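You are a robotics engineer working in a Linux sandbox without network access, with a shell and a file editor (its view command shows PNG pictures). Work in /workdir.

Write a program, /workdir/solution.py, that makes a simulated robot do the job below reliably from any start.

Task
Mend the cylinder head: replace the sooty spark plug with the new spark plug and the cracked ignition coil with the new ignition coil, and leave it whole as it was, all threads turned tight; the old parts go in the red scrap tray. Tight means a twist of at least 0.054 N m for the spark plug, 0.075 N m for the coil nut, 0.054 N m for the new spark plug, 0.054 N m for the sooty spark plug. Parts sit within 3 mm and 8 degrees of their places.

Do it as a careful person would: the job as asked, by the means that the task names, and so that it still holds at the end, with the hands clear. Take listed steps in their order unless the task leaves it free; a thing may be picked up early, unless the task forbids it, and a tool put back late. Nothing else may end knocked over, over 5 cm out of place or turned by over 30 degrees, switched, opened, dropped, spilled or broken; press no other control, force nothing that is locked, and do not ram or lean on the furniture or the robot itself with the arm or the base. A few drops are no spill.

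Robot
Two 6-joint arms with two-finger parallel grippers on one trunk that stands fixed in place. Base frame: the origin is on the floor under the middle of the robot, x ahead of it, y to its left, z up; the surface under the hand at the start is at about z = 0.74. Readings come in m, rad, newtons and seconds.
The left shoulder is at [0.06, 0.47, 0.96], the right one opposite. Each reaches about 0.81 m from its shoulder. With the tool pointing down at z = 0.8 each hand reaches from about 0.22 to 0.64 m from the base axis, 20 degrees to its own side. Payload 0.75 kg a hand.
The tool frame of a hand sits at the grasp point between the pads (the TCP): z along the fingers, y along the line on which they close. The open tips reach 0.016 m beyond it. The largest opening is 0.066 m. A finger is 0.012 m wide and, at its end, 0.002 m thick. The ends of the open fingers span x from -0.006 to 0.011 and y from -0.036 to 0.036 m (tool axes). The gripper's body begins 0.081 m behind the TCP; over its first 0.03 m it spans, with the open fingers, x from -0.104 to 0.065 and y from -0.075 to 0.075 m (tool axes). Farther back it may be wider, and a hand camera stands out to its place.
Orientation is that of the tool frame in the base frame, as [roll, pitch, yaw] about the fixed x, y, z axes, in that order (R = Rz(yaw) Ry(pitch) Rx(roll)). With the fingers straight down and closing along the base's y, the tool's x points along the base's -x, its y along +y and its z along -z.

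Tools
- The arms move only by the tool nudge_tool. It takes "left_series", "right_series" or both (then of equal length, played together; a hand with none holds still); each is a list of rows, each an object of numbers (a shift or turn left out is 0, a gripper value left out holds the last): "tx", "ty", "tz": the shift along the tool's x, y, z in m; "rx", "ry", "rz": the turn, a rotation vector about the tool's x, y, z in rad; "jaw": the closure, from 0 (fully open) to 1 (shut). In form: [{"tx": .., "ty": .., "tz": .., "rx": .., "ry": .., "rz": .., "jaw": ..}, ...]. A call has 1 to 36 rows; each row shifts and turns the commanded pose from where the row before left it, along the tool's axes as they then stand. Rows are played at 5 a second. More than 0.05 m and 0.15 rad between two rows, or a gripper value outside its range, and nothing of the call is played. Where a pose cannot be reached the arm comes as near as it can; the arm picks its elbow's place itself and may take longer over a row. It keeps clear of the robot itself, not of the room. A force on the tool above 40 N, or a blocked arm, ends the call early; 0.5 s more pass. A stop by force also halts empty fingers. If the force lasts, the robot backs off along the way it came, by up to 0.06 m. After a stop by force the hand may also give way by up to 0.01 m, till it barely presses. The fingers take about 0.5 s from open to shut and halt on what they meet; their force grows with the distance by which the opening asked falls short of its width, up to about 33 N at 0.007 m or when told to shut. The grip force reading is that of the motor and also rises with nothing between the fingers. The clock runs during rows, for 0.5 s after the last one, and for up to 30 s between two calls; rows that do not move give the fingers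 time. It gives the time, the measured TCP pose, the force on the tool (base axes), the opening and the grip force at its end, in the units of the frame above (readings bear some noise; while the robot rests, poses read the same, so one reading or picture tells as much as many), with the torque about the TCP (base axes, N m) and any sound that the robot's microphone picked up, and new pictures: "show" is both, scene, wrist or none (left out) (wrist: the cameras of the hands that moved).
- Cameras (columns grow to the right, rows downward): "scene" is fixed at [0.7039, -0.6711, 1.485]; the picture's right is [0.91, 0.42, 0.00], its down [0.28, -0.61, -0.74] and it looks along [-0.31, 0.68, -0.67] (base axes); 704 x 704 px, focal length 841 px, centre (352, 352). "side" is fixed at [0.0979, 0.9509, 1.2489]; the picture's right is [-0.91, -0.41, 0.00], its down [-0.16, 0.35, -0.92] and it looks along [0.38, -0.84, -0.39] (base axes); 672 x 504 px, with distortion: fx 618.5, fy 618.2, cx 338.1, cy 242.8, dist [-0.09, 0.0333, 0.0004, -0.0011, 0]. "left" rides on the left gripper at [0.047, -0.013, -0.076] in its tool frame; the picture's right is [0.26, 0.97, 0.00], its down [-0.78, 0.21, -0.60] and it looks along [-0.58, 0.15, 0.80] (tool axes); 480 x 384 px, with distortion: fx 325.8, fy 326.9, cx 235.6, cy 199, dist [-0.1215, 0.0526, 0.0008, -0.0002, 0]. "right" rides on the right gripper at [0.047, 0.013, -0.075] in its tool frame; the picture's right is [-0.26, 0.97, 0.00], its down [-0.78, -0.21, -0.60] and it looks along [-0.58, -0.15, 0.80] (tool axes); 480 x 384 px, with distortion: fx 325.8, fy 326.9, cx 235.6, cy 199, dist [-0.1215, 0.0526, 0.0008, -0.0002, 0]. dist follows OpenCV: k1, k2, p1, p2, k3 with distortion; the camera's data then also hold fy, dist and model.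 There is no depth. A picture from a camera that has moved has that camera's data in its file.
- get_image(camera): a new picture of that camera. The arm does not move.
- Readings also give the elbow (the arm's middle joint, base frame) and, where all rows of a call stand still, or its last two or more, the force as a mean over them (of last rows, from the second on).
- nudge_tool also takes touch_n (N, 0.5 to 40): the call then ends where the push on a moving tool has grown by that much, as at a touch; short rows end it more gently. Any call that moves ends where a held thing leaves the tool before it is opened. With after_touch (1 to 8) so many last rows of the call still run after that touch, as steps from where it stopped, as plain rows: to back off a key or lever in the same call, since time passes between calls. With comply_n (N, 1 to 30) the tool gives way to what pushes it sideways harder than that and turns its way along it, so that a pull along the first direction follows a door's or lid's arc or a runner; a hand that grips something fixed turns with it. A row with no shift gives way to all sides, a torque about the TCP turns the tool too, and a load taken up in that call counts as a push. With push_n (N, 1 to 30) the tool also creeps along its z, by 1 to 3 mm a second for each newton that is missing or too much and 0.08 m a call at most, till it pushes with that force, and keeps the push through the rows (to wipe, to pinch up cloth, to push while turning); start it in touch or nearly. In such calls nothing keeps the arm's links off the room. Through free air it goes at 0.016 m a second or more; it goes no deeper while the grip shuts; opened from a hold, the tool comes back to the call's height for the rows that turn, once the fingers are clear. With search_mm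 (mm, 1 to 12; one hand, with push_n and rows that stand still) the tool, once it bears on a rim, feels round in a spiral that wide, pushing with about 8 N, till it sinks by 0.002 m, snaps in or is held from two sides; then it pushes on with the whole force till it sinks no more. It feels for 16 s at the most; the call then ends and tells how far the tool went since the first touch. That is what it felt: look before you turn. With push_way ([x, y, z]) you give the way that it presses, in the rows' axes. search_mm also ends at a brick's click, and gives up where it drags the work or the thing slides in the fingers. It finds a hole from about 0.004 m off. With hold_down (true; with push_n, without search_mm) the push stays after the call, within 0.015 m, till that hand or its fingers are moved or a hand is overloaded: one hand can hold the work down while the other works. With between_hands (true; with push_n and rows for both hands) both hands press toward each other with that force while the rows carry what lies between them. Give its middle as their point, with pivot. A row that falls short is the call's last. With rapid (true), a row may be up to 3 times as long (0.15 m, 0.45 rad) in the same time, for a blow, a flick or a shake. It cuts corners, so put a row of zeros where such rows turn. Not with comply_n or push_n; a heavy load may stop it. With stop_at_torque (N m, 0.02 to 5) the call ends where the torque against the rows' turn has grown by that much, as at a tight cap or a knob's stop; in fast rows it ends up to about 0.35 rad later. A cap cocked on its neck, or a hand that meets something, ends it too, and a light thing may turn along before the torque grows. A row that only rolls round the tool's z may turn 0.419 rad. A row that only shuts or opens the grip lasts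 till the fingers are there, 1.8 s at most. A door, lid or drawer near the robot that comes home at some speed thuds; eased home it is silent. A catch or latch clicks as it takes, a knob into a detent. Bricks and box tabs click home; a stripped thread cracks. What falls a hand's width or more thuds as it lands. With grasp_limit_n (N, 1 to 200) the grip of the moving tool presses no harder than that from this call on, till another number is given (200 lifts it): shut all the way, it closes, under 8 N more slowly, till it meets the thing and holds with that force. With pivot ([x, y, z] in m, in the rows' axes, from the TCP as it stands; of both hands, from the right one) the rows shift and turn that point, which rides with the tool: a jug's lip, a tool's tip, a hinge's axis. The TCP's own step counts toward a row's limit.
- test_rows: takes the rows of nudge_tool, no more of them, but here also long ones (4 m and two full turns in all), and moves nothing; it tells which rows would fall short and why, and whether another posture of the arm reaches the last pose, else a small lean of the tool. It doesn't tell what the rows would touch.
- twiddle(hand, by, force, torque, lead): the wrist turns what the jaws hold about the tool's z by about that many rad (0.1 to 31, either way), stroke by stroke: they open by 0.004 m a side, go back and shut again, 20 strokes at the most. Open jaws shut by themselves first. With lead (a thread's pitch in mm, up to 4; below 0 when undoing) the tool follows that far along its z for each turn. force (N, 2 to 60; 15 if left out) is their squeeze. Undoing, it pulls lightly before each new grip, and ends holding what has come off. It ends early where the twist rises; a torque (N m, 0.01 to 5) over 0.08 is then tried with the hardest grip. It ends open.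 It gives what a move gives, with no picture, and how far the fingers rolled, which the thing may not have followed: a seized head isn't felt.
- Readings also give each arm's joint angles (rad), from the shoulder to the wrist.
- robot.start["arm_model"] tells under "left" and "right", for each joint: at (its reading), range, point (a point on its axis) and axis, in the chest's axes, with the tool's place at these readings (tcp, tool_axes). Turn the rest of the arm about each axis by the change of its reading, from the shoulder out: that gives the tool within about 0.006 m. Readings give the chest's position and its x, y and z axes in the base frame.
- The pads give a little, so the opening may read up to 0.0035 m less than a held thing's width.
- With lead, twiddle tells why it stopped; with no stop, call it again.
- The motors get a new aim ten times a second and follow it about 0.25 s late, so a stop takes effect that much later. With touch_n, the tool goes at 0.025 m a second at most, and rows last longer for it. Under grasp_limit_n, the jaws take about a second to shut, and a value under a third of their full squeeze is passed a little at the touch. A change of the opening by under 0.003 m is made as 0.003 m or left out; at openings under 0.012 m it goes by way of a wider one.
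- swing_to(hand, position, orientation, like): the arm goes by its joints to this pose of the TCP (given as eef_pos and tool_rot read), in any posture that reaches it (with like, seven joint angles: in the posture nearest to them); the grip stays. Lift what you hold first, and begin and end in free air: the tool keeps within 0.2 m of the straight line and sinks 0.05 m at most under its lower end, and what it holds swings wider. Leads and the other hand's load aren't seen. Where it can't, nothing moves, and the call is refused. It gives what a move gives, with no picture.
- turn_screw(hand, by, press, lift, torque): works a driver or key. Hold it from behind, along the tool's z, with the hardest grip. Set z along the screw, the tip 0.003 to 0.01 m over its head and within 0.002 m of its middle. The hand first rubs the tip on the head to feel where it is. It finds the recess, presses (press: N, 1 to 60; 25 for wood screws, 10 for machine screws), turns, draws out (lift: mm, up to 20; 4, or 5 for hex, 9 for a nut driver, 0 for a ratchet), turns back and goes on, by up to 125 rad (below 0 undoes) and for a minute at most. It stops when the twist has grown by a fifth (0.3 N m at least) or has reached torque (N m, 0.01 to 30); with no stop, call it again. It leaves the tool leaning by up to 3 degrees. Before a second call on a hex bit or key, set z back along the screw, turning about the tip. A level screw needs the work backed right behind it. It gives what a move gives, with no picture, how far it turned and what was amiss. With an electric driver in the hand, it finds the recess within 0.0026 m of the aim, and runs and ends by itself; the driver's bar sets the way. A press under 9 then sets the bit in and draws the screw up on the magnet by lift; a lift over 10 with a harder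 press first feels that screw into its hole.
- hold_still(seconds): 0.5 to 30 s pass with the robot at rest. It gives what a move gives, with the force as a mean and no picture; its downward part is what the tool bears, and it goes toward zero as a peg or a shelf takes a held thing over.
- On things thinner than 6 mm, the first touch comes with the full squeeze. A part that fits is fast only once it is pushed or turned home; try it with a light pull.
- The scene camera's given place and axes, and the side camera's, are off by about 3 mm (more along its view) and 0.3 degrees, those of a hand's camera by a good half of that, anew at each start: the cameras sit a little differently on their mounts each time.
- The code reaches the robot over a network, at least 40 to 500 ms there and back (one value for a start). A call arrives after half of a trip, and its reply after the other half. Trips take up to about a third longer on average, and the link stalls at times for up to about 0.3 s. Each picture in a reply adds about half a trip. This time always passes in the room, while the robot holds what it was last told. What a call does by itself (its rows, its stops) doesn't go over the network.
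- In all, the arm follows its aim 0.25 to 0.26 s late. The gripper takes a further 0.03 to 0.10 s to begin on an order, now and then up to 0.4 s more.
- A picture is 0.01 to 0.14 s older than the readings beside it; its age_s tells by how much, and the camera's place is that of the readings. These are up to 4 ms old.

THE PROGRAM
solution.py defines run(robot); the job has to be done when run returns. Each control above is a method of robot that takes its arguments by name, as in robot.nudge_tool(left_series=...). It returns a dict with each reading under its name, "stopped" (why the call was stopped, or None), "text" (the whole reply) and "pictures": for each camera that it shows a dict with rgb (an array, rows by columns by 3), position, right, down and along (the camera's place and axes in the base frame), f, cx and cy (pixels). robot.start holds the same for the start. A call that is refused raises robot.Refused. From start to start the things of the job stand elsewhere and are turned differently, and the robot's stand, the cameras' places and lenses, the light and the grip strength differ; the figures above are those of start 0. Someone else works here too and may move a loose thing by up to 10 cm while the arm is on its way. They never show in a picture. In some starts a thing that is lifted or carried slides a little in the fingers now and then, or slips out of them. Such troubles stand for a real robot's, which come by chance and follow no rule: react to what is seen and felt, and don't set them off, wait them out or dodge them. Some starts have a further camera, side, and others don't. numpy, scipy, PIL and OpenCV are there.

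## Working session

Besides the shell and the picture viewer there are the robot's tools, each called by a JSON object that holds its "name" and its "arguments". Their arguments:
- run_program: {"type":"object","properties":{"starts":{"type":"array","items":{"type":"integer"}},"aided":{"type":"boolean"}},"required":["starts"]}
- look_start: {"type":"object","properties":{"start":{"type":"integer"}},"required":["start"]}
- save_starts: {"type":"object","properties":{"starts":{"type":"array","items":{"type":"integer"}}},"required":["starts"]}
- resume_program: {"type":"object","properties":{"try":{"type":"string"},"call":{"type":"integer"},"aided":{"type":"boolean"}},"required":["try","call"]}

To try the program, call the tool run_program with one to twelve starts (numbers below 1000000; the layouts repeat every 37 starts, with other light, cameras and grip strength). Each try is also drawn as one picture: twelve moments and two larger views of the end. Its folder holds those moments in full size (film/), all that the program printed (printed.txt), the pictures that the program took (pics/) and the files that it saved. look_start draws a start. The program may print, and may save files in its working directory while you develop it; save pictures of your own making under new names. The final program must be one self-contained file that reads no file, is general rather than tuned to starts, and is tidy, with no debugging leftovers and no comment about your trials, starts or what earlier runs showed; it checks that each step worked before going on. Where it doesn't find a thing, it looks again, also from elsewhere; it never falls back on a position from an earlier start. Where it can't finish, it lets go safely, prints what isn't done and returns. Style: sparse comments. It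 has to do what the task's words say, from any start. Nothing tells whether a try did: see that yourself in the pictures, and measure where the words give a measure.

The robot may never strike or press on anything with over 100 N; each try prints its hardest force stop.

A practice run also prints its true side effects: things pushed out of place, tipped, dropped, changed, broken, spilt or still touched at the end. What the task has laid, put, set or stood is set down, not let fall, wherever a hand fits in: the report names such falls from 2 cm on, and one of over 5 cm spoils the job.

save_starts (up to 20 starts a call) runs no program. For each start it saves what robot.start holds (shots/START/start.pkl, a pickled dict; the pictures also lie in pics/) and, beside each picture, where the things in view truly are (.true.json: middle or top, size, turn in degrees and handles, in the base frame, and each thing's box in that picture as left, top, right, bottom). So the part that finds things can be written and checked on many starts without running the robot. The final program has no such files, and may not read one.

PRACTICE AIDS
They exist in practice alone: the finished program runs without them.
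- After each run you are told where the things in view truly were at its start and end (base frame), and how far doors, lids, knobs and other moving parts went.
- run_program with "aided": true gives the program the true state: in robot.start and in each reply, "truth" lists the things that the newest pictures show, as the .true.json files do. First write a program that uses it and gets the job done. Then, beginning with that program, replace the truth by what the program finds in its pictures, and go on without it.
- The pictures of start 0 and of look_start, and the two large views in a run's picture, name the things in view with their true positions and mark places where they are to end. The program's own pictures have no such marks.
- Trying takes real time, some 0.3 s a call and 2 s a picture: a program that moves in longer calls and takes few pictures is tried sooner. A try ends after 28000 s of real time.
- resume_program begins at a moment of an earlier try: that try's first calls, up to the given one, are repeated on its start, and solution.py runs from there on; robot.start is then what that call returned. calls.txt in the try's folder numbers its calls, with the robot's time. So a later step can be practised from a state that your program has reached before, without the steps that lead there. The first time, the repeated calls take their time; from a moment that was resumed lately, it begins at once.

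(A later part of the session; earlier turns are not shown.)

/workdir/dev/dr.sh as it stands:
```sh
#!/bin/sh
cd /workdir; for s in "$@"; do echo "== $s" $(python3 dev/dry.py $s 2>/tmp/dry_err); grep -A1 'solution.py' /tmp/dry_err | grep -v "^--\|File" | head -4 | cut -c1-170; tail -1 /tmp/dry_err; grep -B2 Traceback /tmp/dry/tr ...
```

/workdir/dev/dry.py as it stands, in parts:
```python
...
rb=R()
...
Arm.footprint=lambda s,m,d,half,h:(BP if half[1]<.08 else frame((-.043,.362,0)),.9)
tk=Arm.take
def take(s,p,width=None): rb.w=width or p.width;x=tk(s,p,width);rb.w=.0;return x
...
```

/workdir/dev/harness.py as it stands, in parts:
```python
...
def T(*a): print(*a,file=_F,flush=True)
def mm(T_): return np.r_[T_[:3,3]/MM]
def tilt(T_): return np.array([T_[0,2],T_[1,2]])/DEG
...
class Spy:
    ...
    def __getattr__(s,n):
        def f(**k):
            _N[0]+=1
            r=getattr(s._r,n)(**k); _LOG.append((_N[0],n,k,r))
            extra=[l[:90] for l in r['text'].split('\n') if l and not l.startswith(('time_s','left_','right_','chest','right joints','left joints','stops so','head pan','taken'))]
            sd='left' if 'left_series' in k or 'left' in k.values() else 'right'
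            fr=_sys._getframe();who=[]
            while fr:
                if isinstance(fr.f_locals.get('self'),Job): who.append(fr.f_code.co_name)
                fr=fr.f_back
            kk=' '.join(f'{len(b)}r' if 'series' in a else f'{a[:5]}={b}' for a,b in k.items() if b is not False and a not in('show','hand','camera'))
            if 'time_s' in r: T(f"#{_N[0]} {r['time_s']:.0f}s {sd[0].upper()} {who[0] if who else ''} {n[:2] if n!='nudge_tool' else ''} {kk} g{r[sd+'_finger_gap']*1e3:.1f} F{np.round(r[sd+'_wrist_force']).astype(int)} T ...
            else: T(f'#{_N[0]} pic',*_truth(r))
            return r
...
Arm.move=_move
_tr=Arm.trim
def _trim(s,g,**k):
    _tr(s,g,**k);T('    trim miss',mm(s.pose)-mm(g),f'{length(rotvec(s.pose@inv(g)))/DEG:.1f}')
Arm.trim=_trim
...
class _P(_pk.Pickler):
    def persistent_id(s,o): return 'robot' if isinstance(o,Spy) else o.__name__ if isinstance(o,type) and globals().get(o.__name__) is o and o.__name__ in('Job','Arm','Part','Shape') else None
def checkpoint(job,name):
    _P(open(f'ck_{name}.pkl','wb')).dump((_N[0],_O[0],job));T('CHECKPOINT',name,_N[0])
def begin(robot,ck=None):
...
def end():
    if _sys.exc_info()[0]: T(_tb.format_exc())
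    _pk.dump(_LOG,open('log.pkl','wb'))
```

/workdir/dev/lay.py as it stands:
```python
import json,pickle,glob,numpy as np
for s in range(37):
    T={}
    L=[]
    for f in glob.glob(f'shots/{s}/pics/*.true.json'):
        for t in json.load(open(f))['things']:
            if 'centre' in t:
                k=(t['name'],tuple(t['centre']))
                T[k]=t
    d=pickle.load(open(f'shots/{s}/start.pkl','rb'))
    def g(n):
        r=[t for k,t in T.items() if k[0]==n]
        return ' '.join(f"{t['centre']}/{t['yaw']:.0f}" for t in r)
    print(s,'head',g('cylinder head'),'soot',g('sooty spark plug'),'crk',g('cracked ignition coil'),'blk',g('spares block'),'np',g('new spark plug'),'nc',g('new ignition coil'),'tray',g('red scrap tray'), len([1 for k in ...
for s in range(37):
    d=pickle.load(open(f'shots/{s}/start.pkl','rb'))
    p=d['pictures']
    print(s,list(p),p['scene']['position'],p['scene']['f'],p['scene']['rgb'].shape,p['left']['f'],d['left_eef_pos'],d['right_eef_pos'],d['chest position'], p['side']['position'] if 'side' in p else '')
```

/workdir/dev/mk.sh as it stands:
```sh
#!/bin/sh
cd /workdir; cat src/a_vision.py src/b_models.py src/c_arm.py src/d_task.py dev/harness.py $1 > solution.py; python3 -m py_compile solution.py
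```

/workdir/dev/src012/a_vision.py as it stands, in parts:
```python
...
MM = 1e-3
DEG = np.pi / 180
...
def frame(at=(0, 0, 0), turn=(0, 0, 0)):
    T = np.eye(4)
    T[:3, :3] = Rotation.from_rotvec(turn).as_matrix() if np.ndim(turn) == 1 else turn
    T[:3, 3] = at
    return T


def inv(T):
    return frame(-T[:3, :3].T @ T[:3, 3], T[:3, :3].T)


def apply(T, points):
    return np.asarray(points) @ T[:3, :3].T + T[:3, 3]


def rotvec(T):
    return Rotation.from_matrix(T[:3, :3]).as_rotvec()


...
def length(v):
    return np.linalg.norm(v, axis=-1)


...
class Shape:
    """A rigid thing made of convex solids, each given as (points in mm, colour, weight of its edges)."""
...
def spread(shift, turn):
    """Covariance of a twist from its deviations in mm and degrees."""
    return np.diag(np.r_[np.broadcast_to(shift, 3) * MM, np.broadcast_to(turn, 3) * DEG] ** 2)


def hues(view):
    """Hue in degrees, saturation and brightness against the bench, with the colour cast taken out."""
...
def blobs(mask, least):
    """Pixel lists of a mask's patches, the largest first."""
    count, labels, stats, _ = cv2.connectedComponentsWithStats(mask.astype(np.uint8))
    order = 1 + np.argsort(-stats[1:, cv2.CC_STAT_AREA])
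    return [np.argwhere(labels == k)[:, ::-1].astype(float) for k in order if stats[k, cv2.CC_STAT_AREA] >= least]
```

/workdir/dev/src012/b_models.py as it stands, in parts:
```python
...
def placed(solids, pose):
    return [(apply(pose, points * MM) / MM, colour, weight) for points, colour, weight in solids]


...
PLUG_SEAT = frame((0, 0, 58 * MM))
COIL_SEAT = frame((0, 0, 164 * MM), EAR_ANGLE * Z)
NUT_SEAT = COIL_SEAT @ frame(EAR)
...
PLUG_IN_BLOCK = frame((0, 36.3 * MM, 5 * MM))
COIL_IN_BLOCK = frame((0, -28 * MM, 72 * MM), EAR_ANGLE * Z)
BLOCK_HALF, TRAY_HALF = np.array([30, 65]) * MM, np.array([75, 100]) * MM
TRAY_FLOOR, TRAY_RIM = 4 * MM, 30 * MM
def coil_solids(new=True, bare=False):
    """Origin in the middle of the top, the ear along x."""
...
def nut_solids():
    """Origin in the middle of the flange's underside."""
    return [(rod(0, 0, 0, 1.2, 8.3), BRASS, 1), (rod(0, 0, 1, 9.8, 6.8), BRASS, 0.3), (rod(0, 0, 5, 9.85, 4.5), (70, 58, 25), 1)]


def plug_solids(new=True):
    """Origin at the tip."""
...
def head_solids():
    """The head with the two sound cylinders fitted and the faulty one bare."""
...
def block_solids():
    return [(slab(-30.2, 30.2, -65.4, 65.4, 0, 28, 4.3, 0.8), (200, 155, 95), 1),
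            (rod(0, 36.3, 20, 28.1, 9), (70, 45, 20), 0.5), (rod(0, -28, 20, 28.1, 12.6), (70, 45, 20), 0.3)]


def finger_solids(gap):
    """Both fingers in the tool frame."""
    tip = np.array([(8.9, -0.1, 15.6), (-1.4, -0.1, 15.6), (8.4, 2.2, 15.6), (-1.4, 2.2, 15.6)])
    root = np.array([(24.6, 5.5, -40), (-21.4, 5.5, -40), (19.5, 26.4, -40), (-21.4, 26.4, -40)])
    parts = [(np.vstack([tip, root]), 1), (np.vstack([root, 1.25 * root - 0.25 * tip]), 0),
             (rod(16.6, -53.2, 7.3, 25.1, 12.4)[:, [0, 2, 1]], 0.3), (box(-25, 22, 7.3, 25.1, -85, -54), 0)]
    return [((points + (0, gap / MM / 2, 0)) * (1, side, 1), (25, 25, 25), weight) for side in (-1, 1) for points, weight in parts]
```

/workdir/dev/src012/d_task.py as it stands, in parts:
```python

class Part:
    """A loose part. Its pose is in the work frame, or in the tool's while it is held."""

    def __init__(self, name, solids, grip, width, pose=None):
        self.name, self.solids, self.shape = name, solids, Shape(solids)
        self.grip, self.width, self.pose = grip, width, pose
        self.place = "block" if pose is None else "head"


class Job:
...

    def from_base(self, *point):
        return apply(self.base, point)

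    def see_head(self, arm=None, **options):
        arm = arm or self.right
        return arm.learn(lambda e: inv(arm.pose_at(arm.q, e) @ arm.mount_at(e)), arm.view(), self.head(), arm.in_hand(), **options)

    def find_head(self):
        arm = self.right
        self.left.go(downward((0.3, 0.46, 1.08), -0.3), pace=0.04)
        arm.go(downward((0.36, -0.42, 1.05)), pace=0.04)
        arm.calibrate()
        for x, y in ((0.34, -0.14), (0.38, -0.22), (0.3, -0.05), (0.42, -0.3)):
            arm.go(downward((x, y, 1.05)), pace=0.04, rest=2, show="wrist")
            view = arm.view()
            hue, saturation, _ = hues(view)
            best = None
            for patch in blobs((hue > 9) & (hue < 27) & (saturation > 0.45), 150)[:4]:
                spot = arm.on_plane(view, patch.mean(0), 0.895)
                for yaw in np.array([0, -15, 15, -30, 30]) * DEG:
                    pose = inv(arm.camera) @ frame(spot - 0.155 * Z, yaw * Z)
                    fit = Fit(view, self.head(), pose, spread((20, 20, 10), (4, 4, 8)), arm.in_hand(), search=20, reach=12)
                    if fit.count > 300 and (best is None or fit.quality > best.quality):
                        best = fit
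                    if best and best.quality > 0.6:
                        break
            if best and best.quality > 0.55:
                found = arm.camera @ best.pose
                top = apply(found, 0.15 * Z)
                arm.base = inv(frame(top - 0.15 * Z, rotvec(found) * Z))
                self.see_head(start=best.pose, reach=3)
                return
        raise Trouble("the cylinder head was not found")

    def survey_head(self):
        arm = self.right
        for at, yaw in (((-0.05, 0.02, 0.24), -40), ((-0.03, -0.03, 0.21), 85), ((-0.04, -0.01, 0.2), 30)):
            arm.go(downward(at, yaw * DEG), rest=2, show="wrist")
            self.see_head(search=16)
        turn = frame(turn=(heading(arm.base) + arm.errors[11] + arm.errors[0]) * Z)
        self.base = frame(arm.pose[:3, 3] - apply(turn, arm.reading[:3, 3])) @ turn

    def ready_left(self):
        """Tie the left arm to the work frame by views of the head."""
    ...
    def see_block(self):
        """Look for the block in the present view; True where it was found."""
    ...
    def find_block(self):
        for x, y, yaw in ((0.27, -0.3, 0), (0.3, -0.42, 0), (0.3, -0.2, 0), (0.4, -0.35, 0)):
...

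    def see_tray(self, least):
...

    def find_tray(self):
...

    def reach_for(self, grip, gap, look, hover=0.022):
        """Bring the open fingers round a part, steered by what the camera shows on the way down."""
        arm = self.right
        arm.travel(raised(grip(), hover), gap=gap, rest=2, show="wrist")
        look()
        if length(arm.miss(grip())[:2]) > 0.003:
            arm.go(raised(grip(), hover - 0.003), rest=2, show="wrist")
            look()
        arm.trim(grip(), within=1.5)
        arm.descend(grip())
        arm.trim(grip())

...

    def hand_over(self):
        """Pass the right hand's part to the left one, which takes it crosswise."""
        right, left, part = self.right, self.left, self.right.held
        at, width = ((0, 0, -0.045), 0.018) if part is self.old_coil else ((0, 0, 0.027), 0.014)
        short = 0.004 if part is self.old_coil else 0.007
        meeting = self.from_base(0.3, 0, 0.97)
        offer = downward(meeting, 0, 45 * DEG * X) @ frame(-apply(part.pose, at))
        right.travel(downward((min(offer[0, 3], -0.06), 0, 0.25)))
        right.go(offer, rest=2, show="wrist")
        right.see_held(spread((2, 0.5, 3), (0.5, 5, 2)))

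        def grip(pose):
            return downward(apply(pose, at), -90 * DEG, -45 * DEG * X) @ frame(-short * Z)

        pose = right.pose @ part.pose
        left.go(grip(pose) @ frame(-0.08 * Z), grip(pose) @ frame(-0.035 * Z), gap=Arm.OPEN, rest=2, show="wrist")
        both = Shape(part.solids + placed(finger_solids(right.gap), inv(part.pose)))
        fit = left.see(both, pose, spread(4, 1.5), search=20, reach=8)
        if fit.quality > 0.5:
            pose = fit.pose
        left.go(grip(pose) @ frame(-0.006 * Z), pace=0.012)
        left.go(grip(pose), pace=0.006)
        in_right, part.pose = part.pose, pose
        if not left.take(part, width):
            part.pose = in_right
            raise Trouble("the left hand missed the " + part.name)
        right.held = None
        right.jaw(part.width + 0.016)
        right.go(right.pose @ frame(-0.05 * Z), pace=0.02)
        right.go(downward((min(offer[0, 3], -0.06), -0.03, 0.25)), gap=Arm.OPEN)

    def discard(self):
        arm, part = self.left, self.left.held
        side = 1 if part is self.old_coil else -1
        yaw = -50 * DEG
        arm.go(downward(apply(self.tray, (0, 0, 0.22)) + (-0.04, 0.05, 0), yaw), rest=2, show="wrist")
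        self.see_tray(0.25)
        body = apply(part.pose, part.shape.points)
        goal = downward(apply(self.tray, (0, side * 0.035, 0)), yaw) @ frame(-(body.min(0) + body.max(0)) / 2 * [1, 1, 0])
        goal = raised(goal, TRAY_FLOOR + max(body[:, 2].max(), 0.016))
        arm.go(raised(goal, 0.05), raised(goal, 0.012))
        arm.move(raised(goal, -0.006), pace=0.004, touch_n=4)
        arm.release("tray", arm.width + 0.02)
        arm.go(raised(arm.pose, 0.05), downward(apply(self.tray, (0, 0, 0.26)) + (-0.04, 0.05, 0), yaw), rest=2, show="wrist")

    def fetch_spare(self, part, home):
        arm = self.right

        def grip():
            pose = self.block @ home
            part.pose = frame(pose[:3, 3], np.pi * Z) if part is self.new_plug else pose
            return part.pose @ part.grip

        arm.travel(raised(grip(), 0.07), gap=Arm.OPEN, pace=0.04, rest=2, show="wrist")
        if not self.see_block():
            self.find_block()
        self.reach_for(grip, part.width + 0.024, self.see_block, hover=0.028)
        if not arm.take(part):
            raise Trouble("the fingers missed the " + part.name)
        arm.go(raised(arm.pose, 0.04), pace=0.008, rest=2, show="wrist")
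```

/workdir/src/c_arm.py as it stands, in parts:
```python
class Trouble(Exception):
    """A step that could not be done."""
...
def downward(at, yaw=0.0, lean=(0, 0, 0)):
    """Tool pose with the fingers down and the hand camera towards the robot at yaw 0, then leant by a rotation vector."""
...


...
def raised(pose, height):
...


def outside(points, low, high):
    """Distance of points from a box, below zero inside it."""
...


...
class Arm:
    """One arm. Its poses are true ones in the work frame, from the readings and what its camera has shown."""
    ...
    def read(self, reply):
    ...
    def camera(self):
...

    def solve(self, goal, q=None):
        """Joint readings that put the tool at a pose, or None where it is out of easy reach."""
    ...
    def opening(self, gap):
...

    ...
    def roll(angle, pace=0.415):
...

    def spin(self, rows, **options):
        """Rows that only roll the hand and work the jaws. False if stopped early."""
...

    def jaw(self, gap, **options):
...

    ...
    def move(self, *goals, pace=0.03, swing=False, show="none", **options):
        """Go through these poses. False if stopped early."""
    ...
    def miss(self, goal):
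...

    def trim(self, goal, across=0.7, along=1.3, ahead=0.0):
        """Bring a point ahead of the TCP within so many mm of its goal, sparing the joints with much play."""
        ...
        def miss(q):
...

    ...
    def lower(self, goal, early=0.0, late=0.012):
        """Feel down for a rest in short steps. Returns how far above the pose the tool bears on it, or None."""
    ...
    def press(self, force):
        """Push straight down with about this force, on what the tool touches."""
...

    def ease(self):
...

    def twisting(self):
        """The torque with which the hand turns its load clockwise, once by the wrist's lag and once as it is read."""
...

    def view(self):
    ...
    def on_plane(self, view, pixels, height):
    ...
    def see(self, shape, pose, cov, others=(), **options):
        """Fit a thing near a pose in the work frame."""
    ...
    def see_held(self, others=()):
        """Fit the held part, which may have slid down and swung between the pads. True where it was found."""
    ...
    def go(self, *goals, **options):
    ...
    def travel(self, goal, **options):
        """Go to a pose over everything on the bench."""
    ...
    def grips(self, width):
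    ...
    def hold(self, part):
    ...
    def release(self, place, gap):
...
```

```bash
cd /workdir; python3 - <<'E'
s=open('src/d_task.py').read()
def rep(a,b,new):
    global s
    i=s.index(a);j=s.index(b,i) if b else len(s)
    s=s[:i]+new+s[j:]
s=s.replace(', rest=2','')
rep("class Part:","    def from_base",'''# How a threaded part is worked: its way along the thread, the turn of a stroke, the strokes of a call, the opening
# for the way back, the turn between two readings of the torque near the seat, and the torque at which it is tight.
Thread = collections.namedtuple("Thread", "travel sweep batch gap portion tight")
NUT_THREAD = Thread(7 * MM, 62 * DEG, 4, 19 * MM, 15.5 * DEG, 0.11)
PLUG_THREAD = Thread(6.25 * MM, 300 * DEG, 1, 15.5 * MM, 50 * DEG, 0.065)
PITCH = 1.25 * MM


class Part:
    """A loose part. Its pose is in the work frame, or in the tool's while it is held."""

    def __init__(self, name, solids, seat, grip, width, thread=None, home=None):
        self.name, self.solids, self.shape = name, solids, Shape(solids)
        self.seat, self.thread, self.home = seat, thread, home
        self.grip, self.width = downward(np.array(grip) * MM, np.pi), width * MM
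        self.pose, self.place = seat, "head" if home is None else "block"


class Job:
    def __init__(self, robot):
        self.right, self.left = Arm(robot, "right"), Arm(robot, "left")
        self.right.other, self.left.other = self.left, self.right
        coil, plug = (COIL_SEAT, (-3, 0, -6), 30), (PLUG_SEAT, (0, 0, 67), 10.4, PLUG_THREAD)
        self.nut = Part("coil nut", nut_solids(), NUT_SEAT, (0, 0, 20.5), 13, NUT_THREAD)
        self.old_coil = Part("cracked ignition coil", coil_solids(False), *coil)
        self.old_plug = Part("sooty spark plug", plug_solids(False), *plug)
        self.new_coil = Part("new ignition coil", coil_solids(bare=True), *coil, home=COIL_IN_BLOCK)
        self.new_plug = Part("new spark plug", plug_solids(), *plug, home=PLUG_IN_BLOCK)
        self.parts = [self.nut, self.old_coil, self.old_plug, self.new_plug, self.new_coil]
        self.base = self.block = self.tray = None

    def head(self):
        return Shape(head_solids() + [solid for part in self.parts if part.place == "head" for solid in placed(part.solids, part.pose)])

    def spares(self):
        return Shape(block_solids() + [solid for part in self.parts if part.place == "block" for solid in placed(part.solids, part.home)])

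''')
rep("    def reach_for","    def hand_over",'''    def reach_for(self, grip, gap, look, hover):
        """Bring the open fingers round a part, steered by what the camera shows on the way down."""
        arm = self.right
        arm.travel(raised(grip(), hover), gap=gap, show="wrist")
        for _ in range(6):
            look()
            if length(arm.miss(grip())[:2]) < 0.005:
                arm.trim(raised(grip(), hover - 0.002), across=1, along=4)
                if arm.move(grip(), pace=0.007) and arm.force[2] < 6:
                    return arm.trim(grip())
                arm.go(raised(arm.pose, 0.01))
            arm.go(raised(grip(), hover), show="wrist")
        raise Trouble("the fingers did not get round a part")

    def lifts(self):
        """Pull lightly at what the fingers grip; False where it holds fast."""
        arm = self.right
        start = arm.pose
        for height in (0.005, 0.009):
            if not arm.move(raised(start, height), pace=0.003, feel=True) or arm.force[2] < -8.5:
                arm.ease()
                return False
        return True

    def on_thread(self, part, height, yaw=0.0):
        """The pose of a threaded part above its seat, turned from the middle of the hand's strokes."""
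        if part is not self.nut:
            yaw += self.right.solve(downward((0, 0, 0.125)), self.right.q * [1, 1, 1, 1, 1, 0])[5] - np.pi
        return raised(part.seat, height) @ frame(turn=yaw * Z)

    def wind_back(self, part, height, way):
        """Open the fingers and set them for the next stroke; way is 1 for tightening and -1 for undoing."""
        arm, thread = self.right, part.thread
        part.pose = self.on_thread(part, height, way * thread.sweep / 2)
        middle = arm.solve(self.on_thread(part, height) @ part.grip, arm.q * [1, 1, 1, 1, 1, 0])[5]
        arm.spin([arm.opening(thread.gap)] + arm.roll(middle - way * thread.sweep / 2 - arm.q[5]), show="wrist")
        self.see_head()
        arm.trim(part.pose @ part.grip, across=0.8, along=1.4)

    def strokes(self, part, way, count):
        """Turn a part by so many strokes. The fingers end shut."""
        arm, thread = self.right, part.thread
        stroke = [arm.opening(0)] + arm.roll(way * thread.sweep)
        arm.spin((stroke + [arm.opening(thread.gap)] + arm.roll(-way * thread.sweep)) * (count - 1) + stroke)

    def misgrip(self, part):
        """By how much the fingers should rise, where the opening shows them on a flange or over the part."""
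        if self.right.gap < part.width - 0.003:
            return -0.002
        return 0.001 * (self.right.gap > part.width + 0.0014)

    def unscrew(self, part):
        arm, thread = self.right, part.thread
        rise, height, misses = PITCH * thread.sweep / (2 * np.pi), 0.0, 0
        self.reach_for(lambda: self.on_thread(part, 0) @ part.grip, thread.gap + 0.002, self.see_head, hover=0.018 if part is self.nut else 0.028)
        for _ in range(round(3 * thread.travel / rise / thread.batch) + 6):
            self.wind_back(part, height, -1)
            count = int(np.clip((thread.travel - height) / rise - 0.5, 0, thread.batch))
            self.strokes(part, -1, max(count, 1))
            height = np.clip(height + max(count, 1) * rise + self.misgrip(part), -0.002, thread.travel + 0.001)
            misses = (misses + 1) * (not arm.grips(part.width))
            if misses > 4:
                break
            if count == 0 and not misses:
                in_hand = inv(arm.pose) @ self.on_thread(part, thread.travel, thread.sweep / 2)
                if self.lifts() and arm.grips(part.width):
                    part.pose = arm.pose @ in_hand
                    arm.hold(part)
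                    arm.go(raised(arm.pose, 0.015), pace=0.008)
                    return self.withdraw(0.03)
                arm.jaw(thread.gap)
        raise Trouble("the %s did not come off its thread" % part.name)

    def withdraw(self, height):
        """Rise, and bring the wrist back from the end of its range."""
        arm = self.right
        arm.go(raised(arm.pose, height), pace=0.015)
        if abs(arm.q[5]) > 1.5:
            arm.spin(arm.roll(-arm.q[5]))

    def carry_over(self, goal, hover, ahead):
        """Bring the held part over its place, steered by the camera."""
        arm = self.right
        arm.travel(raised(goal(), hover + 0.012), show="wrist")
        for _ in range(3):
            self.see_head()
            arm.see_held([(self.head(), np.eye(4))])
            if length(arm.miss(raised(goal(), hover))[:3]) < 0.005:
                break
            arm.go(raised(goal(), hover), pace=0.008, show="wrist")
        arm.trim(raised(goal(), hover), across=0.6, along=2.5, ahead=ahead)

    def start_thread(self, part):
        arm, thread = self.right, part.thread
        for shift in np.array([0, 0, 2.5, -2.5, 5, -5]) * MM:
            def goal():
                return self.on_thread(part, thread.travel, thread.sweep / 2 if part is self.nut else 0) @ inv(part.pose) @ frame(shift * X)
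            self.carry_over(goal, 0.008, part.pose[2, 3])
            above = arm.lower(goal(), late=0.014)
            if above is not None:
                arm.press(9)
                turn = thread.sweep if part is self.nut else thread.sweep / 2
                arm.spin(arm.roll(turn, 0.3))
                in_hand, arm.held, part.place = part.pose, None, "head"
                if not self.lifts() or not arm.grips(part.width):
                    return thread.travel - PITCH * turn / (2 * np.pi)
                arm.held, part.place, part.pose = part, "hand", in_hand
                arm.spin(arm.roll(-turn))
        raise Trouble("the %s did not take on its thread" % part.name)

    def tighten(self, part, height):
        arm, thread = self.right, part.thread
        rise, offset, misses = PITCH * thread.sweep / (2 * np.pi), 0.0, 0
        for _ in range(round(3 * thread.travel / rise / thread.batch) + 6):
            self.wind_back(part, max(height, 0) + offset, 1)
            count = int(np.clip(height / rise - 0.2, 0, thread.batch))
            if count:
                self.strokes(part, 1, count)
            elif self.feel_seat(part):
                arm.jaw(thread.gap)
                part.pose = part.seat
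                return self.withdraw(0.04)
            height -= max(count, 1) * rise
            offset = np.clip(offset + self.misgrip(part), -0.006, 0.004)
            misses = (misses + 1) * (not arm.grips(part.width))
            if misses > 4:
                break
        raise Trouble("the %s did not come tight" % part.name)

    def feel_seat(self, part):
        """One stroke in short turns; True where the torque shows the part tight twice running."""
        arm, thread = self.right, part.thread
        rows, turned, high = [arm.opening(0)], 0.0, 0
        while turned < thread.sweep - 1e-6 or high:
            turn = 3 * DEG if high else min(thread.portion, thread.sweep - turned)
            arm.spin(rows + arm.roll(turn, 0.2) + [{}])
            rows, turned = [], turned + turn
            high = (high + 1) * (arm.twisting().mean() > thread.tight and arm.grips(part.width))
            if high == 2:
                return True
        return False

    def free_spot(self):
        """A clear place on the bench for the right hand."""
        spots = np.array(list(itertools.product(np.arange(-0.12, 0.07, 0.02), np.arange(-0.34, -0.14, 0.02), [0])))
        room = np.minimum(outside(apply(inv(self.block), spots)[:, :2], -BLOCK_HALF, BLOCK_HALF), spots[:, 0] - self.from_base(0.22, 0, 0)[0])
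        return spots[np.argmax(np.minimum(room, 0.08) - 0.1 * length(spots))]

    def park_nut(self):
        arm, nut = self.right, self.nut
        arm.travel(frame(self.free_spot() + 0.1 * Z, np.pi * Z) @ inv(nut.pose), pace=0.04, show="wrist")
        self.see_block()
        spot = frame(self.free_spot(), np.pi * Z)
        arm.go(raised(spot, 0.015) @ inv(nut.pose), show="wrist")
        arm.see_held()
        arm.lower(spot @ inv(nut.pose))
        arm.release("bench", 0.035)
        nut.pose = frame((*nut.pose[:2, 3], 0), np.pi * Z)
        arm.go(raised(arm.pose, 0.03), show="wrist")
        self.see_nut()

    def see_nut(self):
        """Look for the nut on the bench in the present view; True where it was found standing."""
        arm, nut = self.right, self.nut
        hue, saturation, _ = hues(arm.view())
        spots = [arm.on_plane(arm.view(), patch.mean(0), 0.005) for patch in blobs((hue > 33) & (hue < 62) & (saturation > 0.3), 25)[:8]]
        for spot in sorted(spots, key=lambda spot: length(spot - nut.pose[:3, 3])):
            fit = arm.see(nut.shape, frame((*spot[:2], 0), np.pi * Z), spread((4, 4, 0.5), 0.1), search=8, reach=6)
            if fit.quality > 0.5:
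                nut.pose = frame((*fit.pose[:2, 3], 0), np.pi * Z)
                return True
        return False

    def fetch_nut(self):
        arm, nut = self.right, self.nut
        arm.travel(raised(nut.pose @ nut.grip, 0.09), gap=0.05, pace=0.04, show="wrist")
        if not self.see_nut():
            raise Trouble("the nut was not found")
        self.reach_for(lambda: nut.pose @ nut.grip, 0.035, self.see_nut, hover=0.02)
        if not arm.take(nut):
            raise Trouble("the fingers missed the nut")
        arm.go(raised(arm.pose, 0.03), pace=0.015)

    def pull_coil(self):
        arm, coil = self.right, self.old_coil
        self.reach_for(lambda: COIL_SEAT @ coil.grip, 0.046, self.see_head, hover=0.03)
        if not arm.take(coil):
            raise Trouble("the fingers missed the coil")
        start = arm.pose
        arm.move(raised(start, 0.025), pace=0.004)
        arm.go(raised(start, 0.05), pace=0.008)

    def push_coil(self):
        arm, coil = self.right, self.new_coil

        def goal():
            return COIL_SEAT @ inv(coil.pose)

        self.carry_over(goal, 0.038, 0.06)
        arm.move(raised(goal(), 0.016), pace=0.005, show="wrist")
        self.see_head()
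        arm.trim(raised(goal(), 0.015), along=2, ahead=0.02)
        arm.lower(raised(goal(), 0.001), early=0.01)
        for force in (14, 21, 28, 34):
            arm.press(force)
            if "snap" in arm.reply["text"]:
                break
        arm.release("head", 0.046)
        coil.pose = COIL_SEAT
        arm.go(raised(arm.pose, 0.04), show="wrist")
        self.see_head()

''')
rep("    def hand_over","    def discard",'''    def hand_over(self):
        """Pass the right hand's part to the left one, which takes it crosswise."""
        right, left, part = self.right, self.left, self.right.held
        at, short = ((0, 0, -0.045), 0.004) if part is self.old_coil else ((0, 0, 0.027), 0.007)
        meeting = self.from_base(0.3, 0, 0.97)
        offer = downward(meeting, 0, 45 * DEG * X) @ frame(-apply(part.pose, at))
        right.travel(downward((min(offer[0, 3], -0.06), 0, 0.25)))
        right.go(offer, show="wrist")
        right.see_held()

        def grip(pose):
            return downward(apply(pose, at), -90 * DEG, -45 * DEG * X) @ frame(-short * Z)

        pose = right.pose @ part.pose
        left.go(grip(pose) @ frame(-0.08 * Z), grip(pose) @ frame(-0.035 * Z), gap=Arm.OPEN, show="wrist")
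        pose = right.pose @ part.pose
        both = Shape(part.solids + placed(finger_solids(right.gap), inv(part.pose)))
        fit = left.see(both, pose, spread(4, 1.5), search=20, reach=8)
        if fit.quality > 0.5:
            pose = fit.pose
        left.go(grip(pose), pace=0.01)
        left.trim(grip(pose), across=1.5, along=2)
        left.jaw(0)
        if left.gap < 0.005:
            raise Trouble("the left hand missed the " + part.name)
        right.held, part.pose = None, pose
        left.hold(part)
        right.jaw(part.width + 0.016)
        right.go(right.pose @ frame(-0.05 * Z), pace=0.02)

''')
rep("    def discard","    def fetch_spare",'''    def discard(self):
        arm, part = self.left, self.left.held
        side = 1 if part is self.old_coil else -1
        yaw = -50 * DEG
        arm.go(downward(apply(self.tray, (0, 0, 0.22)) + (-0.04, 0.05, 0), yaw), show="wrist")
        if not self.see_tray(0.25):
            self.find_tray()
        body = apply(part.pose, part.shape.points)

        def goal():
            over = downward(apply(self.tray, (0, side * 0.035, 0)), yaw) @ frame(-(body.min(0) + body.max(0)) / 2 * [1, 1, 0])
            return raised(over, TRAY_FLOOR + max(body[:, 2].max(), 0.016))

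        arm.go(raised(goal(), 0.07), show="wrist")
        self.see_tray(0.25)
        arm.go(raised(goal(), 0.05), raised(goal(), 0.014))
        arm.lower(goal(), early=0.008)
        arm.release("tray", arm.gap + 0.02)
        arm.go(raised(arm.pose, 0.05), downward(apply(self.tray, (0, 0, 0.26)) + (-0.04, 0.05, 0), yaw), show="wrist")
        self.right.go(downward((-0.06, -0.03, 0.25)), gap=Arm.OPEN)

''')
rep("    def fetch_spare",None,'''    def fetch_spare(self, part):
        arm = self.right

        def grip():
            pose = self.block @ part.home
            part.pose = frame(pose[:3, 3], np.pi * Z) if part is self.new_plug else pose
            return part.pose @ part.grip

        def look():
            if not self.see_block():
                self.find_block()
                arm.travel(raised(grip(), 0.07), show="wrist")
                self.see_block()

        arm.travel(raised(grip(), 0.07), gap=Arm.OPEN, pace=0.04, show="wrist")
        look()
        self.reach_for(grip, part.width + 0.024, look, hover=0.03)
        if not arm.take(part):
            raise Trouble("the fingers missed the " + part.name)
        arm.go(raised(arm.pose, 0.045), pace=0.008)
''')
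open('src/d_task.py','w').write(s)
s=open('src/a_vision.py').read()
if 'import collections' not in s: open('src/a_vision.py','w').write('import collections\n'+s)
E
cat > dev/x.py <<'E'
def overtest(job):
    arm=job.right;nut=job.nut
    job.reach_for(lambda:job.on_thread(nut,0)@nut.grip,.021,job.see_head,.018)
    job.wind_back(nut,0,1)
    arm.jaw(0)
    for i in range(14): arm.spin(arm.roll(5*DEG)+[{}]);arm.twisting()
    job.wind_back(nut,0,-1);arm.jaw(0)
    for i in range(14): arm.spin(arm.roll(-4*DEG)+[{}]);arm.twisting()
    arm.jaw(.019);job.withdraw(.04)
def run(robot):
    job=begin(robot);arm=job.right
    try:
        job.find_head()
        job.survey_head();job.find_block();job.ready_left();job.find_tray()
        checkpoint(job,'a');job.unscrew(job.nut);checkpoint(job,'b');job.park_nut()
        checkpoint(job,'c');job.pull_coil();checkpoint(job,'d');job.hand_over();job.discard()
        checkpoint(job,'e');job.unscrew(job.old_plug);checkpoint(job,'f');job.hand_over();job.discard()
        checkpoint(job,'g');job.fetch_spare(job.new_plug);job.tighten(job.new_plug,job.start_thread(job.new_plug))
        checkpoint(job,'h');job.fetch_spare(job.new_coil);job.push_coil();checkpoint(job,'i')
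        job.fetch_nut();job.tighten(job.nut,job.start_thread(job.nut));checkpoint(job,'j')
        overtest(job)
    except Trouble:
        T(_tb.format_exc());print(_sys.exc_info()[1])
        for a in (job.left,job.right): a.held=None
        job.right.spin([{}]*5,show='both')
    finally: end()
E
python3 - <<'E'
s=open('/workdir/dev/harness.py').read()
s=s.replace('''_tr=Arm.trim''','''_tw=Arm.twisting
def _twisting(s):
    v=_tw(s);T(f'    twisting {v[0]:.3f} {v[1]:.2f}');return v
Arm.twisting=_twisting
_sh=Arm.see_held
def _held(s,*a):
    v=_sh(s,*a);T('    in hand',v,mm(s.held.pose),tilt(s.held.pose));return v
Arm.see_held=_held
_lo=Arm.lower
def _lower(s,*a,**k):
    v=_lo(s,*a,**k);T('    lowered',None if v is None else round(v/MM,1));return v
Arm.lower=_lower
_tr=Arm.trim''')
s=s.replace("_tr(s,g,**k);T('    trim miss',mm(s.pose)-mm(g),f'{length(rotvec(s.pose@inv(g)))/DEG:.1f}')","n=_N[0];_tr(s,g,**k);h=frame(k.get('ahead',0)*Z);T('    trim',_N[0]-n,'miss',mm(s.pose@h)-mm(g@h),f'{length(rotvec(s.pose@inv(g)))/DEG:.1f}','band',s.band[:,0]*1e3,s.band[:,1])")
s=s.replace("'stops so','head pan','taken'","'stops so','head pan','taken','picture'").replace("np.round(r[sd+'_wrist_force'])","np.round(r.get(sd+'_mean force',r[sd+'_wrist_force']))")
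open('/workdir/dev/harness.py','w').write(s)
s=open('/workdir/dev/dry.py').read()
i=s.index("tk=Arm.take")
s=s[:i]+'''Arm.grips=lambda s,w:True
Job.misgrip=lambda s,p:0
Job.see_nut=lambda s:True
lo=Arm.lower;Arm.lower=lambda s,g,**k:(s.go(g),0)[1]
Arm.press=lambda s,f:True
lf=Job.lifts
def lifts(s):
    if sys._getframe(1).f_code.co_name=='start_thread': return False
    return lf(s)
Job.lifts=lifts
Arm.twisting=lambda s:np.array([.2,.2])
run(rb);print('time',rb.r['time_s'])
'''
open('/workdir/dev/dry.py','w').write(s)
E
sh dev/mk.sh dev/x.py; sh dev/dr.sh 10 23 8 1 25
```

```text
== 10
    checkpoint(job,'a');job.unscrew(job.nut);checkpoint(job,'b');job.park_nut()
    _P(open(f'ck_{name}.pkl','wb')).dump((_N[0],_O[0],job));T('CHECKPOINT',name,_N[0])
_pickle.PicklingError: Can't pickle <class 'sol.Thread'>: import of module 'sol' failed
#13 34s L find_tray  9r g66.0 F[0 0 0] T0.0
    at [-83. 567. 300.] miss [-0.  0. -0.] 0.0
Traceback (most recent call last):
== 23
    checkpoint(job,'a');job.unscrew(job.nut);checkpoint(job,'b');job.park_nut()
    _P(open(f'ck_{name}.pkl','wb')).dump((_N[0],_O[0],job));T('CHECKPOINT',name,_N[0])
_pickle.PicklingError: Can't pickle <class 'sol.Thread'>: import of module 'sol' failed
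#13 36s L find_tray  9r g66.0 F[0 0 0] T-0.01
    at [-183.  467.  300.] miss [-0.  0. -0.] 0.0
Traceback (most recent call last):
== 8
    checkpoint(job,'a');job.unscrew(job.nut);checkpoint(job,'b');job.park_nut()
    _P(open(f'ck_{name}.pkl','wb')).dump((_N[0],_O[0],job));T('CHECKPOINT',name,_N[0])
_pickle.PicklingError: Can't pickle <class 'sol.Thread'>: import of module 'sol' failed
#13 32s L find_tray  9r g66.0 F[0 0 0] T0.02
    at [-83. 367. 300.] miss [-0.  0. -0.] 0.0
Traceback (most recent call last):
== 1
    checkpoint(job,'a');job.unscrew(job.nut);checkpoint(job,'b');job.park_nut()
    _P(open(f'ck_{name}.pkl','wb')).dump((_N[0],_O[0],job));T('CHECKPOINT',name,_N[0])
_pickle.PicklingError: Can't pickle <class 'sol.Thread'>: import of module 'sol' failed
#13 32s L find_tray  9r g66.0 F[0 0 0] T-0.04
    at [-83. 467. 300.] miss [-0.  0. -0.] 0.0
Traceback (most recent call last):
== 25
    checkpoint(job,'a');job.unscrew(job.nut);checkpoint(job,'b');job.park_nut()
    _P(open(f'ck_{name}.pkl','wb')).dump((_N[0],_O[0],job));T('CHECKPOINT',name,_N[0])
_pickle.PicklingError: Can't pickle <class 'sol.Thread'>: import of module 'sol' failed
#13 32s L find_tray  9r g66.0 F[0 0 0] T-0.01
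    at [-83. 467. 300.] miss [-0.  0. -0.] 0.0
Traceback (most recent call last):
```

```bash
cd /workdir; sed -i "s/in('Job','Arm','Part','Shape')/in('Job','Arm','Part','Shape','Thread')/" dev/harness.py; sh dev/mk.sh dev/x.py; sh dev/dr.sh 10 23 8 1 25; ls shots | wc -l; python3 dev/lay.py 2>/dev/null | head -40
```

```text
== 10 time 513.3999999999886
== 23 time 514.9999999999887
== 8 time 518.7999999999887
== 1 time 512.9999999999884
== 25 time 513.7999999999886
37
0 head [0.455, -0.005, 0.814]/-90 soot [0.433, -0.087, 0.834]/-90 crk [0.428, -0.09, 0.871]/-90 blk [0.423, -0.286, 0.754]/-82 np [0.418, -0.25, 0.781]/-82 nc [0.422, -0.317, 0.778]/-82 tray [0.39, 0.275, 0.755]/-90 3 set()
1 head [0.405, -0.055, 0.814]/-90 soot [0.383, -0.137, 0.834]/-90 crk [0.378, -0.14, 0.871]/-90 blk [0.417, -0.344, 0.754]/-124 np [0.437, -0.315, 0.781]/-124 nc [0.396, -0.367, 0.778]/-124 tray [0.34, 0.225, 0.755]/-90 3 {'leaflet'}
2 head [0.455, -0.005, 0.814]/-90 soot [0.433, -0.087, 0.834]/-90 crk [0.428, -0.09, 0.871]/-90 blk [0.292, -0.205, 0.754]/-81 np [0.286, -0.17, 0.781]/-81 nc [0.292, -0.236, 0.778]/-81 tray [0.39, 0.275, 0.755]/-90 3 {'leaflet'}
3 head [0.455, -0.005, 0.814]/-90 soot [0.433, -0.087, 0.834]/-90 crk [0.428, -0.09, 0.871]/-90 blk [0.34, -0.233, 0.754]/-102 np [0.347, -0.198, 0.781]/-102 nc [0.329, -0.262, 0.778]/-102 tray [0.39, 0.275, 0.755]/-90 3 {'leaflet'}
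4 head [0.405, -0.005, 0.814]/-90 soot [0.383, -0.087, 0.834]/-90 crk [0.378, -0.09, 0.871]/-90 blk [0.378, -0.309, 0.754]/-80 np [0.372, -0.273, 0.781]/-80 nc [0.379, -0.34, 0.778]/-80 tray [0.34, 0.275, 0.755]/-90 3 {'leaflet'}
5 head [0.405, -0.055, 0.814]/-90 soot [0.383, -0.137, 0.834]/-90 crk [0.378, -0.14, 0.871]/-90 blk [0.419, -0.264, 0.754]/-83 np [0.415, -0.229, 0.781]/-83 nc [0.418, -0.295, 0.778]/-83 tray [0.34, 0.225, 0.755]/-90 3 set()
6 head [0.455, -0.105, 0.814]/-90 soot [0.433, -0.187, 0.834]/-90 crk [0.428, -0.19, 0.871]/-90 blk  np [0.464, -0.372, 0.781]/-92 nc [0.457, -0.439, 0.778]/-92 tray [0.39, 0.175, 0.755]/-90 3 set()
7 head [0.405, -0.055, 0.814]/-90 soot [0.383, -0.137, 0.834]/-90 crk [0.378, -0.14, 0.871]/-90 blk [0.454, -0.325, 0.754]/-123 np [0.473, -0.294, 0.781]/-123 nc [0.433, -0.348, 0.778]/-123 tray [0.34, 0.225, 0.755]/-90 3 set()
8 head [0.405, 0.045, 0.814]/-90 soot [0.383, -0.037, 0.834]/-90 crk [0.378, -0.04, 0.871]/-90 blk [0.418, -0.183, 0.754]/-117 np [0.435, -0.151, 0.781]/-117 nc [0.4, -0.208, 0.778]/-117 tray [0.34, 0.325, 0.755]/-90 3 set()
9 head [0.455, -0.005, 0.814]/-90 soot [0.433, -0.087, 0.834]/-90 crk [0.428, -0.09, 0.871]/-90 blk [0.321, -0.242, 0.754]/-83 np [0.317, -0.207, 0.781]/-83 nc [0.32, -0.274, 0.778]/-83 tray [0.39, 0.275, 0.755]/-90 3 set()
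10 head [0.405, -0.155, 0.814]/-90 soot [0.383, -0.237, 0.834]/-90 crk [0.378, -0.24, 0.871]/-90 blk [0.379, -0.372, 0.754]/-114 np [0.394, -0.34, 0.781]/-114 nc [0.362, -0.399, 0.778]/-114 tray [0.34, 0.125, 0.755]/-90 3 {'leaflet'}
11 head [0.405, -0.105, 0.814]/-90 soot [0.383, -0.187, 0.834]/-90 crk [0.378, -0.19, 0.871]/-90 blk [0.42, -0.375, 0.754]/-55 np [0.399, -0.345, 0.781]/-55 nc [0.433, -0.403, 0.778]/-55 tray [0.34, 0.175, 0.755]/-90 3 {'leaflet'}
12 head [0.405, -0.055, 0.814]/-90 soot [0.383, -0.137, 0.834]/-90 crk [0.378, -0.14, 0.871]/-90 blk [0.45, -0.352, 0.754]/-105 np [0.459, -0.317, 0.781]/-105 nc [0.437, -0.38, 0.778]/-105 tray [0.34, 0.225, 0.755]/-90 3 {'leaflet'}
13 head [0.405, -0.055, 0.814]/-90 soot [0.383, -0.137, 0.834]/-90 crk [0.378, -0.14, 0.871]/-90 blk [0.435, -0.365, 0.754]/-62 np [0.418, -0.334, 0.781]/-62 nc [0.445, -0.395, 0.778]/-62 tray [0.34, 0.225, 0.755]/-90 3 {'leaflet'}
14 head [0.455, -0.005, 0.814]/-90 soot [0.433, -0.087, 0.834]/-90 crk [0.428, -0.09, 0.871]/-90 blk [0.493, -0.254, 0.754]/-56 np [0.474, -0.224, 0.781]/-56 nc [0.506, -0.283, 0.778]/-56 tray [0.39, 0.275, 0.755]/-90 3 {'leaflet'}
15 head [0.405, -0.055, 0.814]/-90 soot [0.383, -0.137, 0.834]/-90 crk [0.378, -0.14, 0.871]/-90 blk [0.354, -0.339, 0.754]/-61 np [0.336, -0.308, 0.781]/-61 nc [0.364, -0.368, 0.778]/-61 tray [0.34, 0.225, 0.755]/-90 3 set()
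16 head [0.405, -0.055, 0.814]/-90 soot [0.383, -0.137, 0.834]/-90 crk [0.378, -0.14, 0.871]/-90 blk [0.394, -0.275, 0.754]/-99 np [0.399, -0.24, 0.781]/-99 nc [0.385, -0.305, 0.778]/-99 tray [0.34, 0.225, 0.755]/-90 3 {'leaflet'}
17 head [0.405, -0.055, 0.814]/-90 soot [0.383, -0.137, 0.834]/-90 crk [0.378, -0.14, 0.871]/-90 blk [0.37, -0.362, 0.754]/-70 np [0.358, -0.329, 0.781]/-70 nc [0.376, -0.393, 0.778]/-70 tray [0.34, 0.225, 0.755]/-90 3 {'leaflet'}
18 head [0.455, -0.005, 0.814]/-90 soot [0.433, -0.087, 0.834]/-90 crk [0.428, -0.09, 0.871]/-90 blk [0.329, -0.172, 0.754]/-58 np [0.31, -0.142, 0.781]/-58 nc [0.341, -0.201, 0.778]/-58 tray [0.39, 0.275, 0.755]/-90 3 {'leaflet'}
19 head [0.405, -0.055, 0.814]/-90 soot [0.383, -0.137, 0.834]/-90 crk [0.378, -0.14, 0.871]/-90 blk [0.322, -0.351, 0.754]/-114 np [0.337, -0.318, 0.781]/-114 nc [0.305, -0.377, 0.778]/-114 tray [0.34, 0.225, 0.755]/-90 3 {'leaflet'}
20 head [0.405, -0.055, 0.814]/-90 soot [0.383, -0.137, 0.834]/-90 crk [0.378, -0.14, 0.871]/-90 blk [0.394, -0.272, 0.754]/-77 np [0.387, -0.237, 0.781]/-77 nc [0.396, -0.303, 0.778]/-77 tray [0.34, 0.225, 0.755]/-90 3 {'leaflet'}
21 head [0.405, -0.055, 0.814]/-90 soot [0.383, -0.137, 0.834]/-90 crk [0.378, -0.14, 0.871]/-90 blk [0.43, -0.281, 0.754]/-95 np [0.433, -0.245, 0.781]/-95 nc [0.423, -0.311, 0.778]/-95 tray [0.34, 0.225, 0.755]/-90 3 {'leaflet'}
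22 head [0.405, -0.105, 0.814]/-90 soot [0.383, -0.187, 0.834]/-90 crk [0.378, -0.19, 0.871]/-90 blk [0.342, -0.368, 0.754]/-69 np [0.329, -0.334, 0.781]/-69 nc [0.349, -0.398, 0.778]/-69 tray [0.34, 0.175, 0.755]/-90 3 {'leaflet'}
23 head [0.505, -0.055, 0.814]/-90 soot [0.483, -0.137, 0.834]/-90 crk [0.478, -0.14, 0.871]/-90 blk [0.326, -0.206, 0.754]/-98 np [0.331, -0.17, 0.781]/-98 nc [0.317, -0.235, 0.778]/-98 tray [0.44, 0.225, 0.755]/-90 3 {'leaflet'}
24 head [0.455, -0.005, 0.814]/-90 soot [0.433, -0.087, 0.834]/-90 crk [0.428, -0.09, 0.871]/-90 blk [0.437, -0.274, 0.754]/-62 np [0.42, -0.242, 0.781]/-62 nc [0.447, -0.303, 0.778]/-62 tray [0.39, 0.275, 0.755]/-90 3 {'leaflet'}
25 head [0.405, -0.055, 0.814]/-90 soot [0.383, -0.137, 0.834]/-90 crk [0.378, -0.14, 0.871]/-90 blk [0.382, -0.346, 0.754]/-57 np [0.363, -0.315, 0.781]/-57 nc [0.394, -0.374, 0.778]/-57 tray [0.34, 0.225, 0.755]/-90 3 set()
26 head [0.505, -0.155, 0.814]/-90 soot [0.483, -0.237, 0.834]/-90 crk [0.478, -0.24, 0.871]/-90 blk [0.351, -0.28, 0.754]/-102 np [0.358, -0.245, 0.781]/-102 nc [0.34, -0.309, 0.778]/-102 tray [0.44, 0.125, 0.755]/-90 3 set()
27 head [0.405, -0.055, 0.814]/-90 soot [0.383, -0.137, 0.834]/-90 crk [0.378, -0.14, 0.871]/-90 blk [0.472, -0.298, 0.754]/-128 np [0.494, -0.269, 0.781]/-128 nc [0.45, -0.319, 0.778]/-128 tray [0.34, 0.225, 0.755]/-90 3 {'leaflet'}
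28 head [0.505, -0.055, 0.814]/-90 soot [0.483, -0.137, 0.834]/-90 crk [0.478, -0.14, 0.871]/-90 blk [0.426, -0.292, 0.754]/-66 np [0.412, -0.259, 0.781]/-66 nc [0.434, -0.322, 0.778]/-66 tray [0.44, 0.225, 0.755]/-90 3 set()
29 head [0.455, -0.055, 0.814]/-90 soot [0.433, -0.137, 0.834]/-90 crk [0.428, -0.14, 0.871]/-90 blk [0.443, -0.344, 0.754]/-50 np [0.42, -0.316, 0.781]/-50 nc [0.459, -0.371, 0.778]/-50 tray [0.39, 0.225, 0.755]/-90 3 set()
30 head [0.455, -0.005, 0.814]/-90 soot [0.433, -0.087, 0.834]/-90 crk [0.428, -0.09, 0.871]/-90 blk [0.451, -0.28, 0.754]/-113 np [0.465, -0.247, 0.781]/-113 nc [0.434, -0.306, 0.778]/-113 tray [0.39, 0.275, 0.755]/-90 3 {'leaflet'}
31 head [0.405, -0.055, 0.814]/-90 soot [0.383, -0.137, 0.834]/-90 crk [0.378, -0.14, 0.871]/-90 blk [0.441, -0.308, 0.754]/-103 np [0.449, -0.273, 0.781]/-103 nc [0.429, -0.337, 0.778]/-103 tray [0.34, 0.225, 0.755]/-90 3 {'leaflet'}
32 head [0.405, -0.105, 0.814]/-90 soot [0.383, -0.187, 0.834]/-90 crk [0.378, -0.19, 0.871]/-90 blk [0.463, -0.36, 0.754]/-101 np [0.47, -0.325, 0.781]/-101 nc [0.453, -0.389, 0.778]/-101 tray [0.34, 0.175, 0.755]/-90 3 {'leaflet'}
33 head [0.455, -0.005, 0.814]/-90 soot [0.433, -0.087, 0.834]/-90 crk [0.428, -0.09, 0.871]/-90 blk [0.379, -0.224, 0.754]/-117 np [0.395, -0.192, 0.781]/-117 nc [0.361, -0.249, 0.778]/-117 tray [0.39, 0.275, 0.755]/-90 3 {'leaflet'}
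34 head [0.505, -0.055, 0.814]/-90 soot [0.483, -0.137, 0.834]/-90 crk [0.478, -0.14, 0.871]/-90 blk [0.446, -0.302, 0.754]/-125 np [0.467, -0.273, 0.781]/-125 nc [0.424, -0.324, 0.778]/-125 tray [0.44, 0.225, 0.755]/-90 3 set()
35 head [0.455, -0.155, 0.814]/-90 soot [0.433, -0.237, 0.834]/-90 crk [0.428, -0.24, 0.871]/-90 blk [0.472, -0.454, 0.754]/-83 np [0.468, -0.419, 0.781]/-83 nc [0.471, -0.486, 0.778]/-83 tray [0.39, 0.125, 0.755]/-90 3 set()
36 head [0.455, -0.005, 0.814]/-90 soot [0.433, -0.087, 0.834]/-90 crk [0.428, -0.09, 0.871]/-90 blk [0.344, -0.241, 0.754]/-104 np [0.353, -0.206, 0.781]/-104 nc [0.333, -0.27, 0.778]/-104 tray [0.39, 0.275, 0.755]/-90 3 set()
0 ['scene', 'right', 'left', 'side'] [ 0.7039 -0.6711  1.485 ] 840.9 (704, 704, 3) 325.8 [0.3163, 0.1574, 1.0531] [0.3202, -0.1477, 1.0531] [-0.0, 0.0001, 0.9599] [0.0979 0.9509 1.2489]
1 ['scene', 'right', 'left', 'side'] [-0.1252  0.0021  1.51  ] 312.8 (704, 704, 3) 325.8 [0.2762, 0.0845, 1.0529] [0.3151, -0.1594, 1.053] [0.0001, 0.0001, 0.96] [0.6012 1.0507 1.4421]
2 ['scene', 'right', 'left', 'side'] [ 0.7061 -0.2932  1.6542] 814.7 (704, 704, 3) 325.8 [0.3021, 0.1839, 1.0911] [0.3313, -0.1204, 1.0525] [-0.0, 0.0001, 0.9599] [0.0822 0.8335 1.1075]
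```

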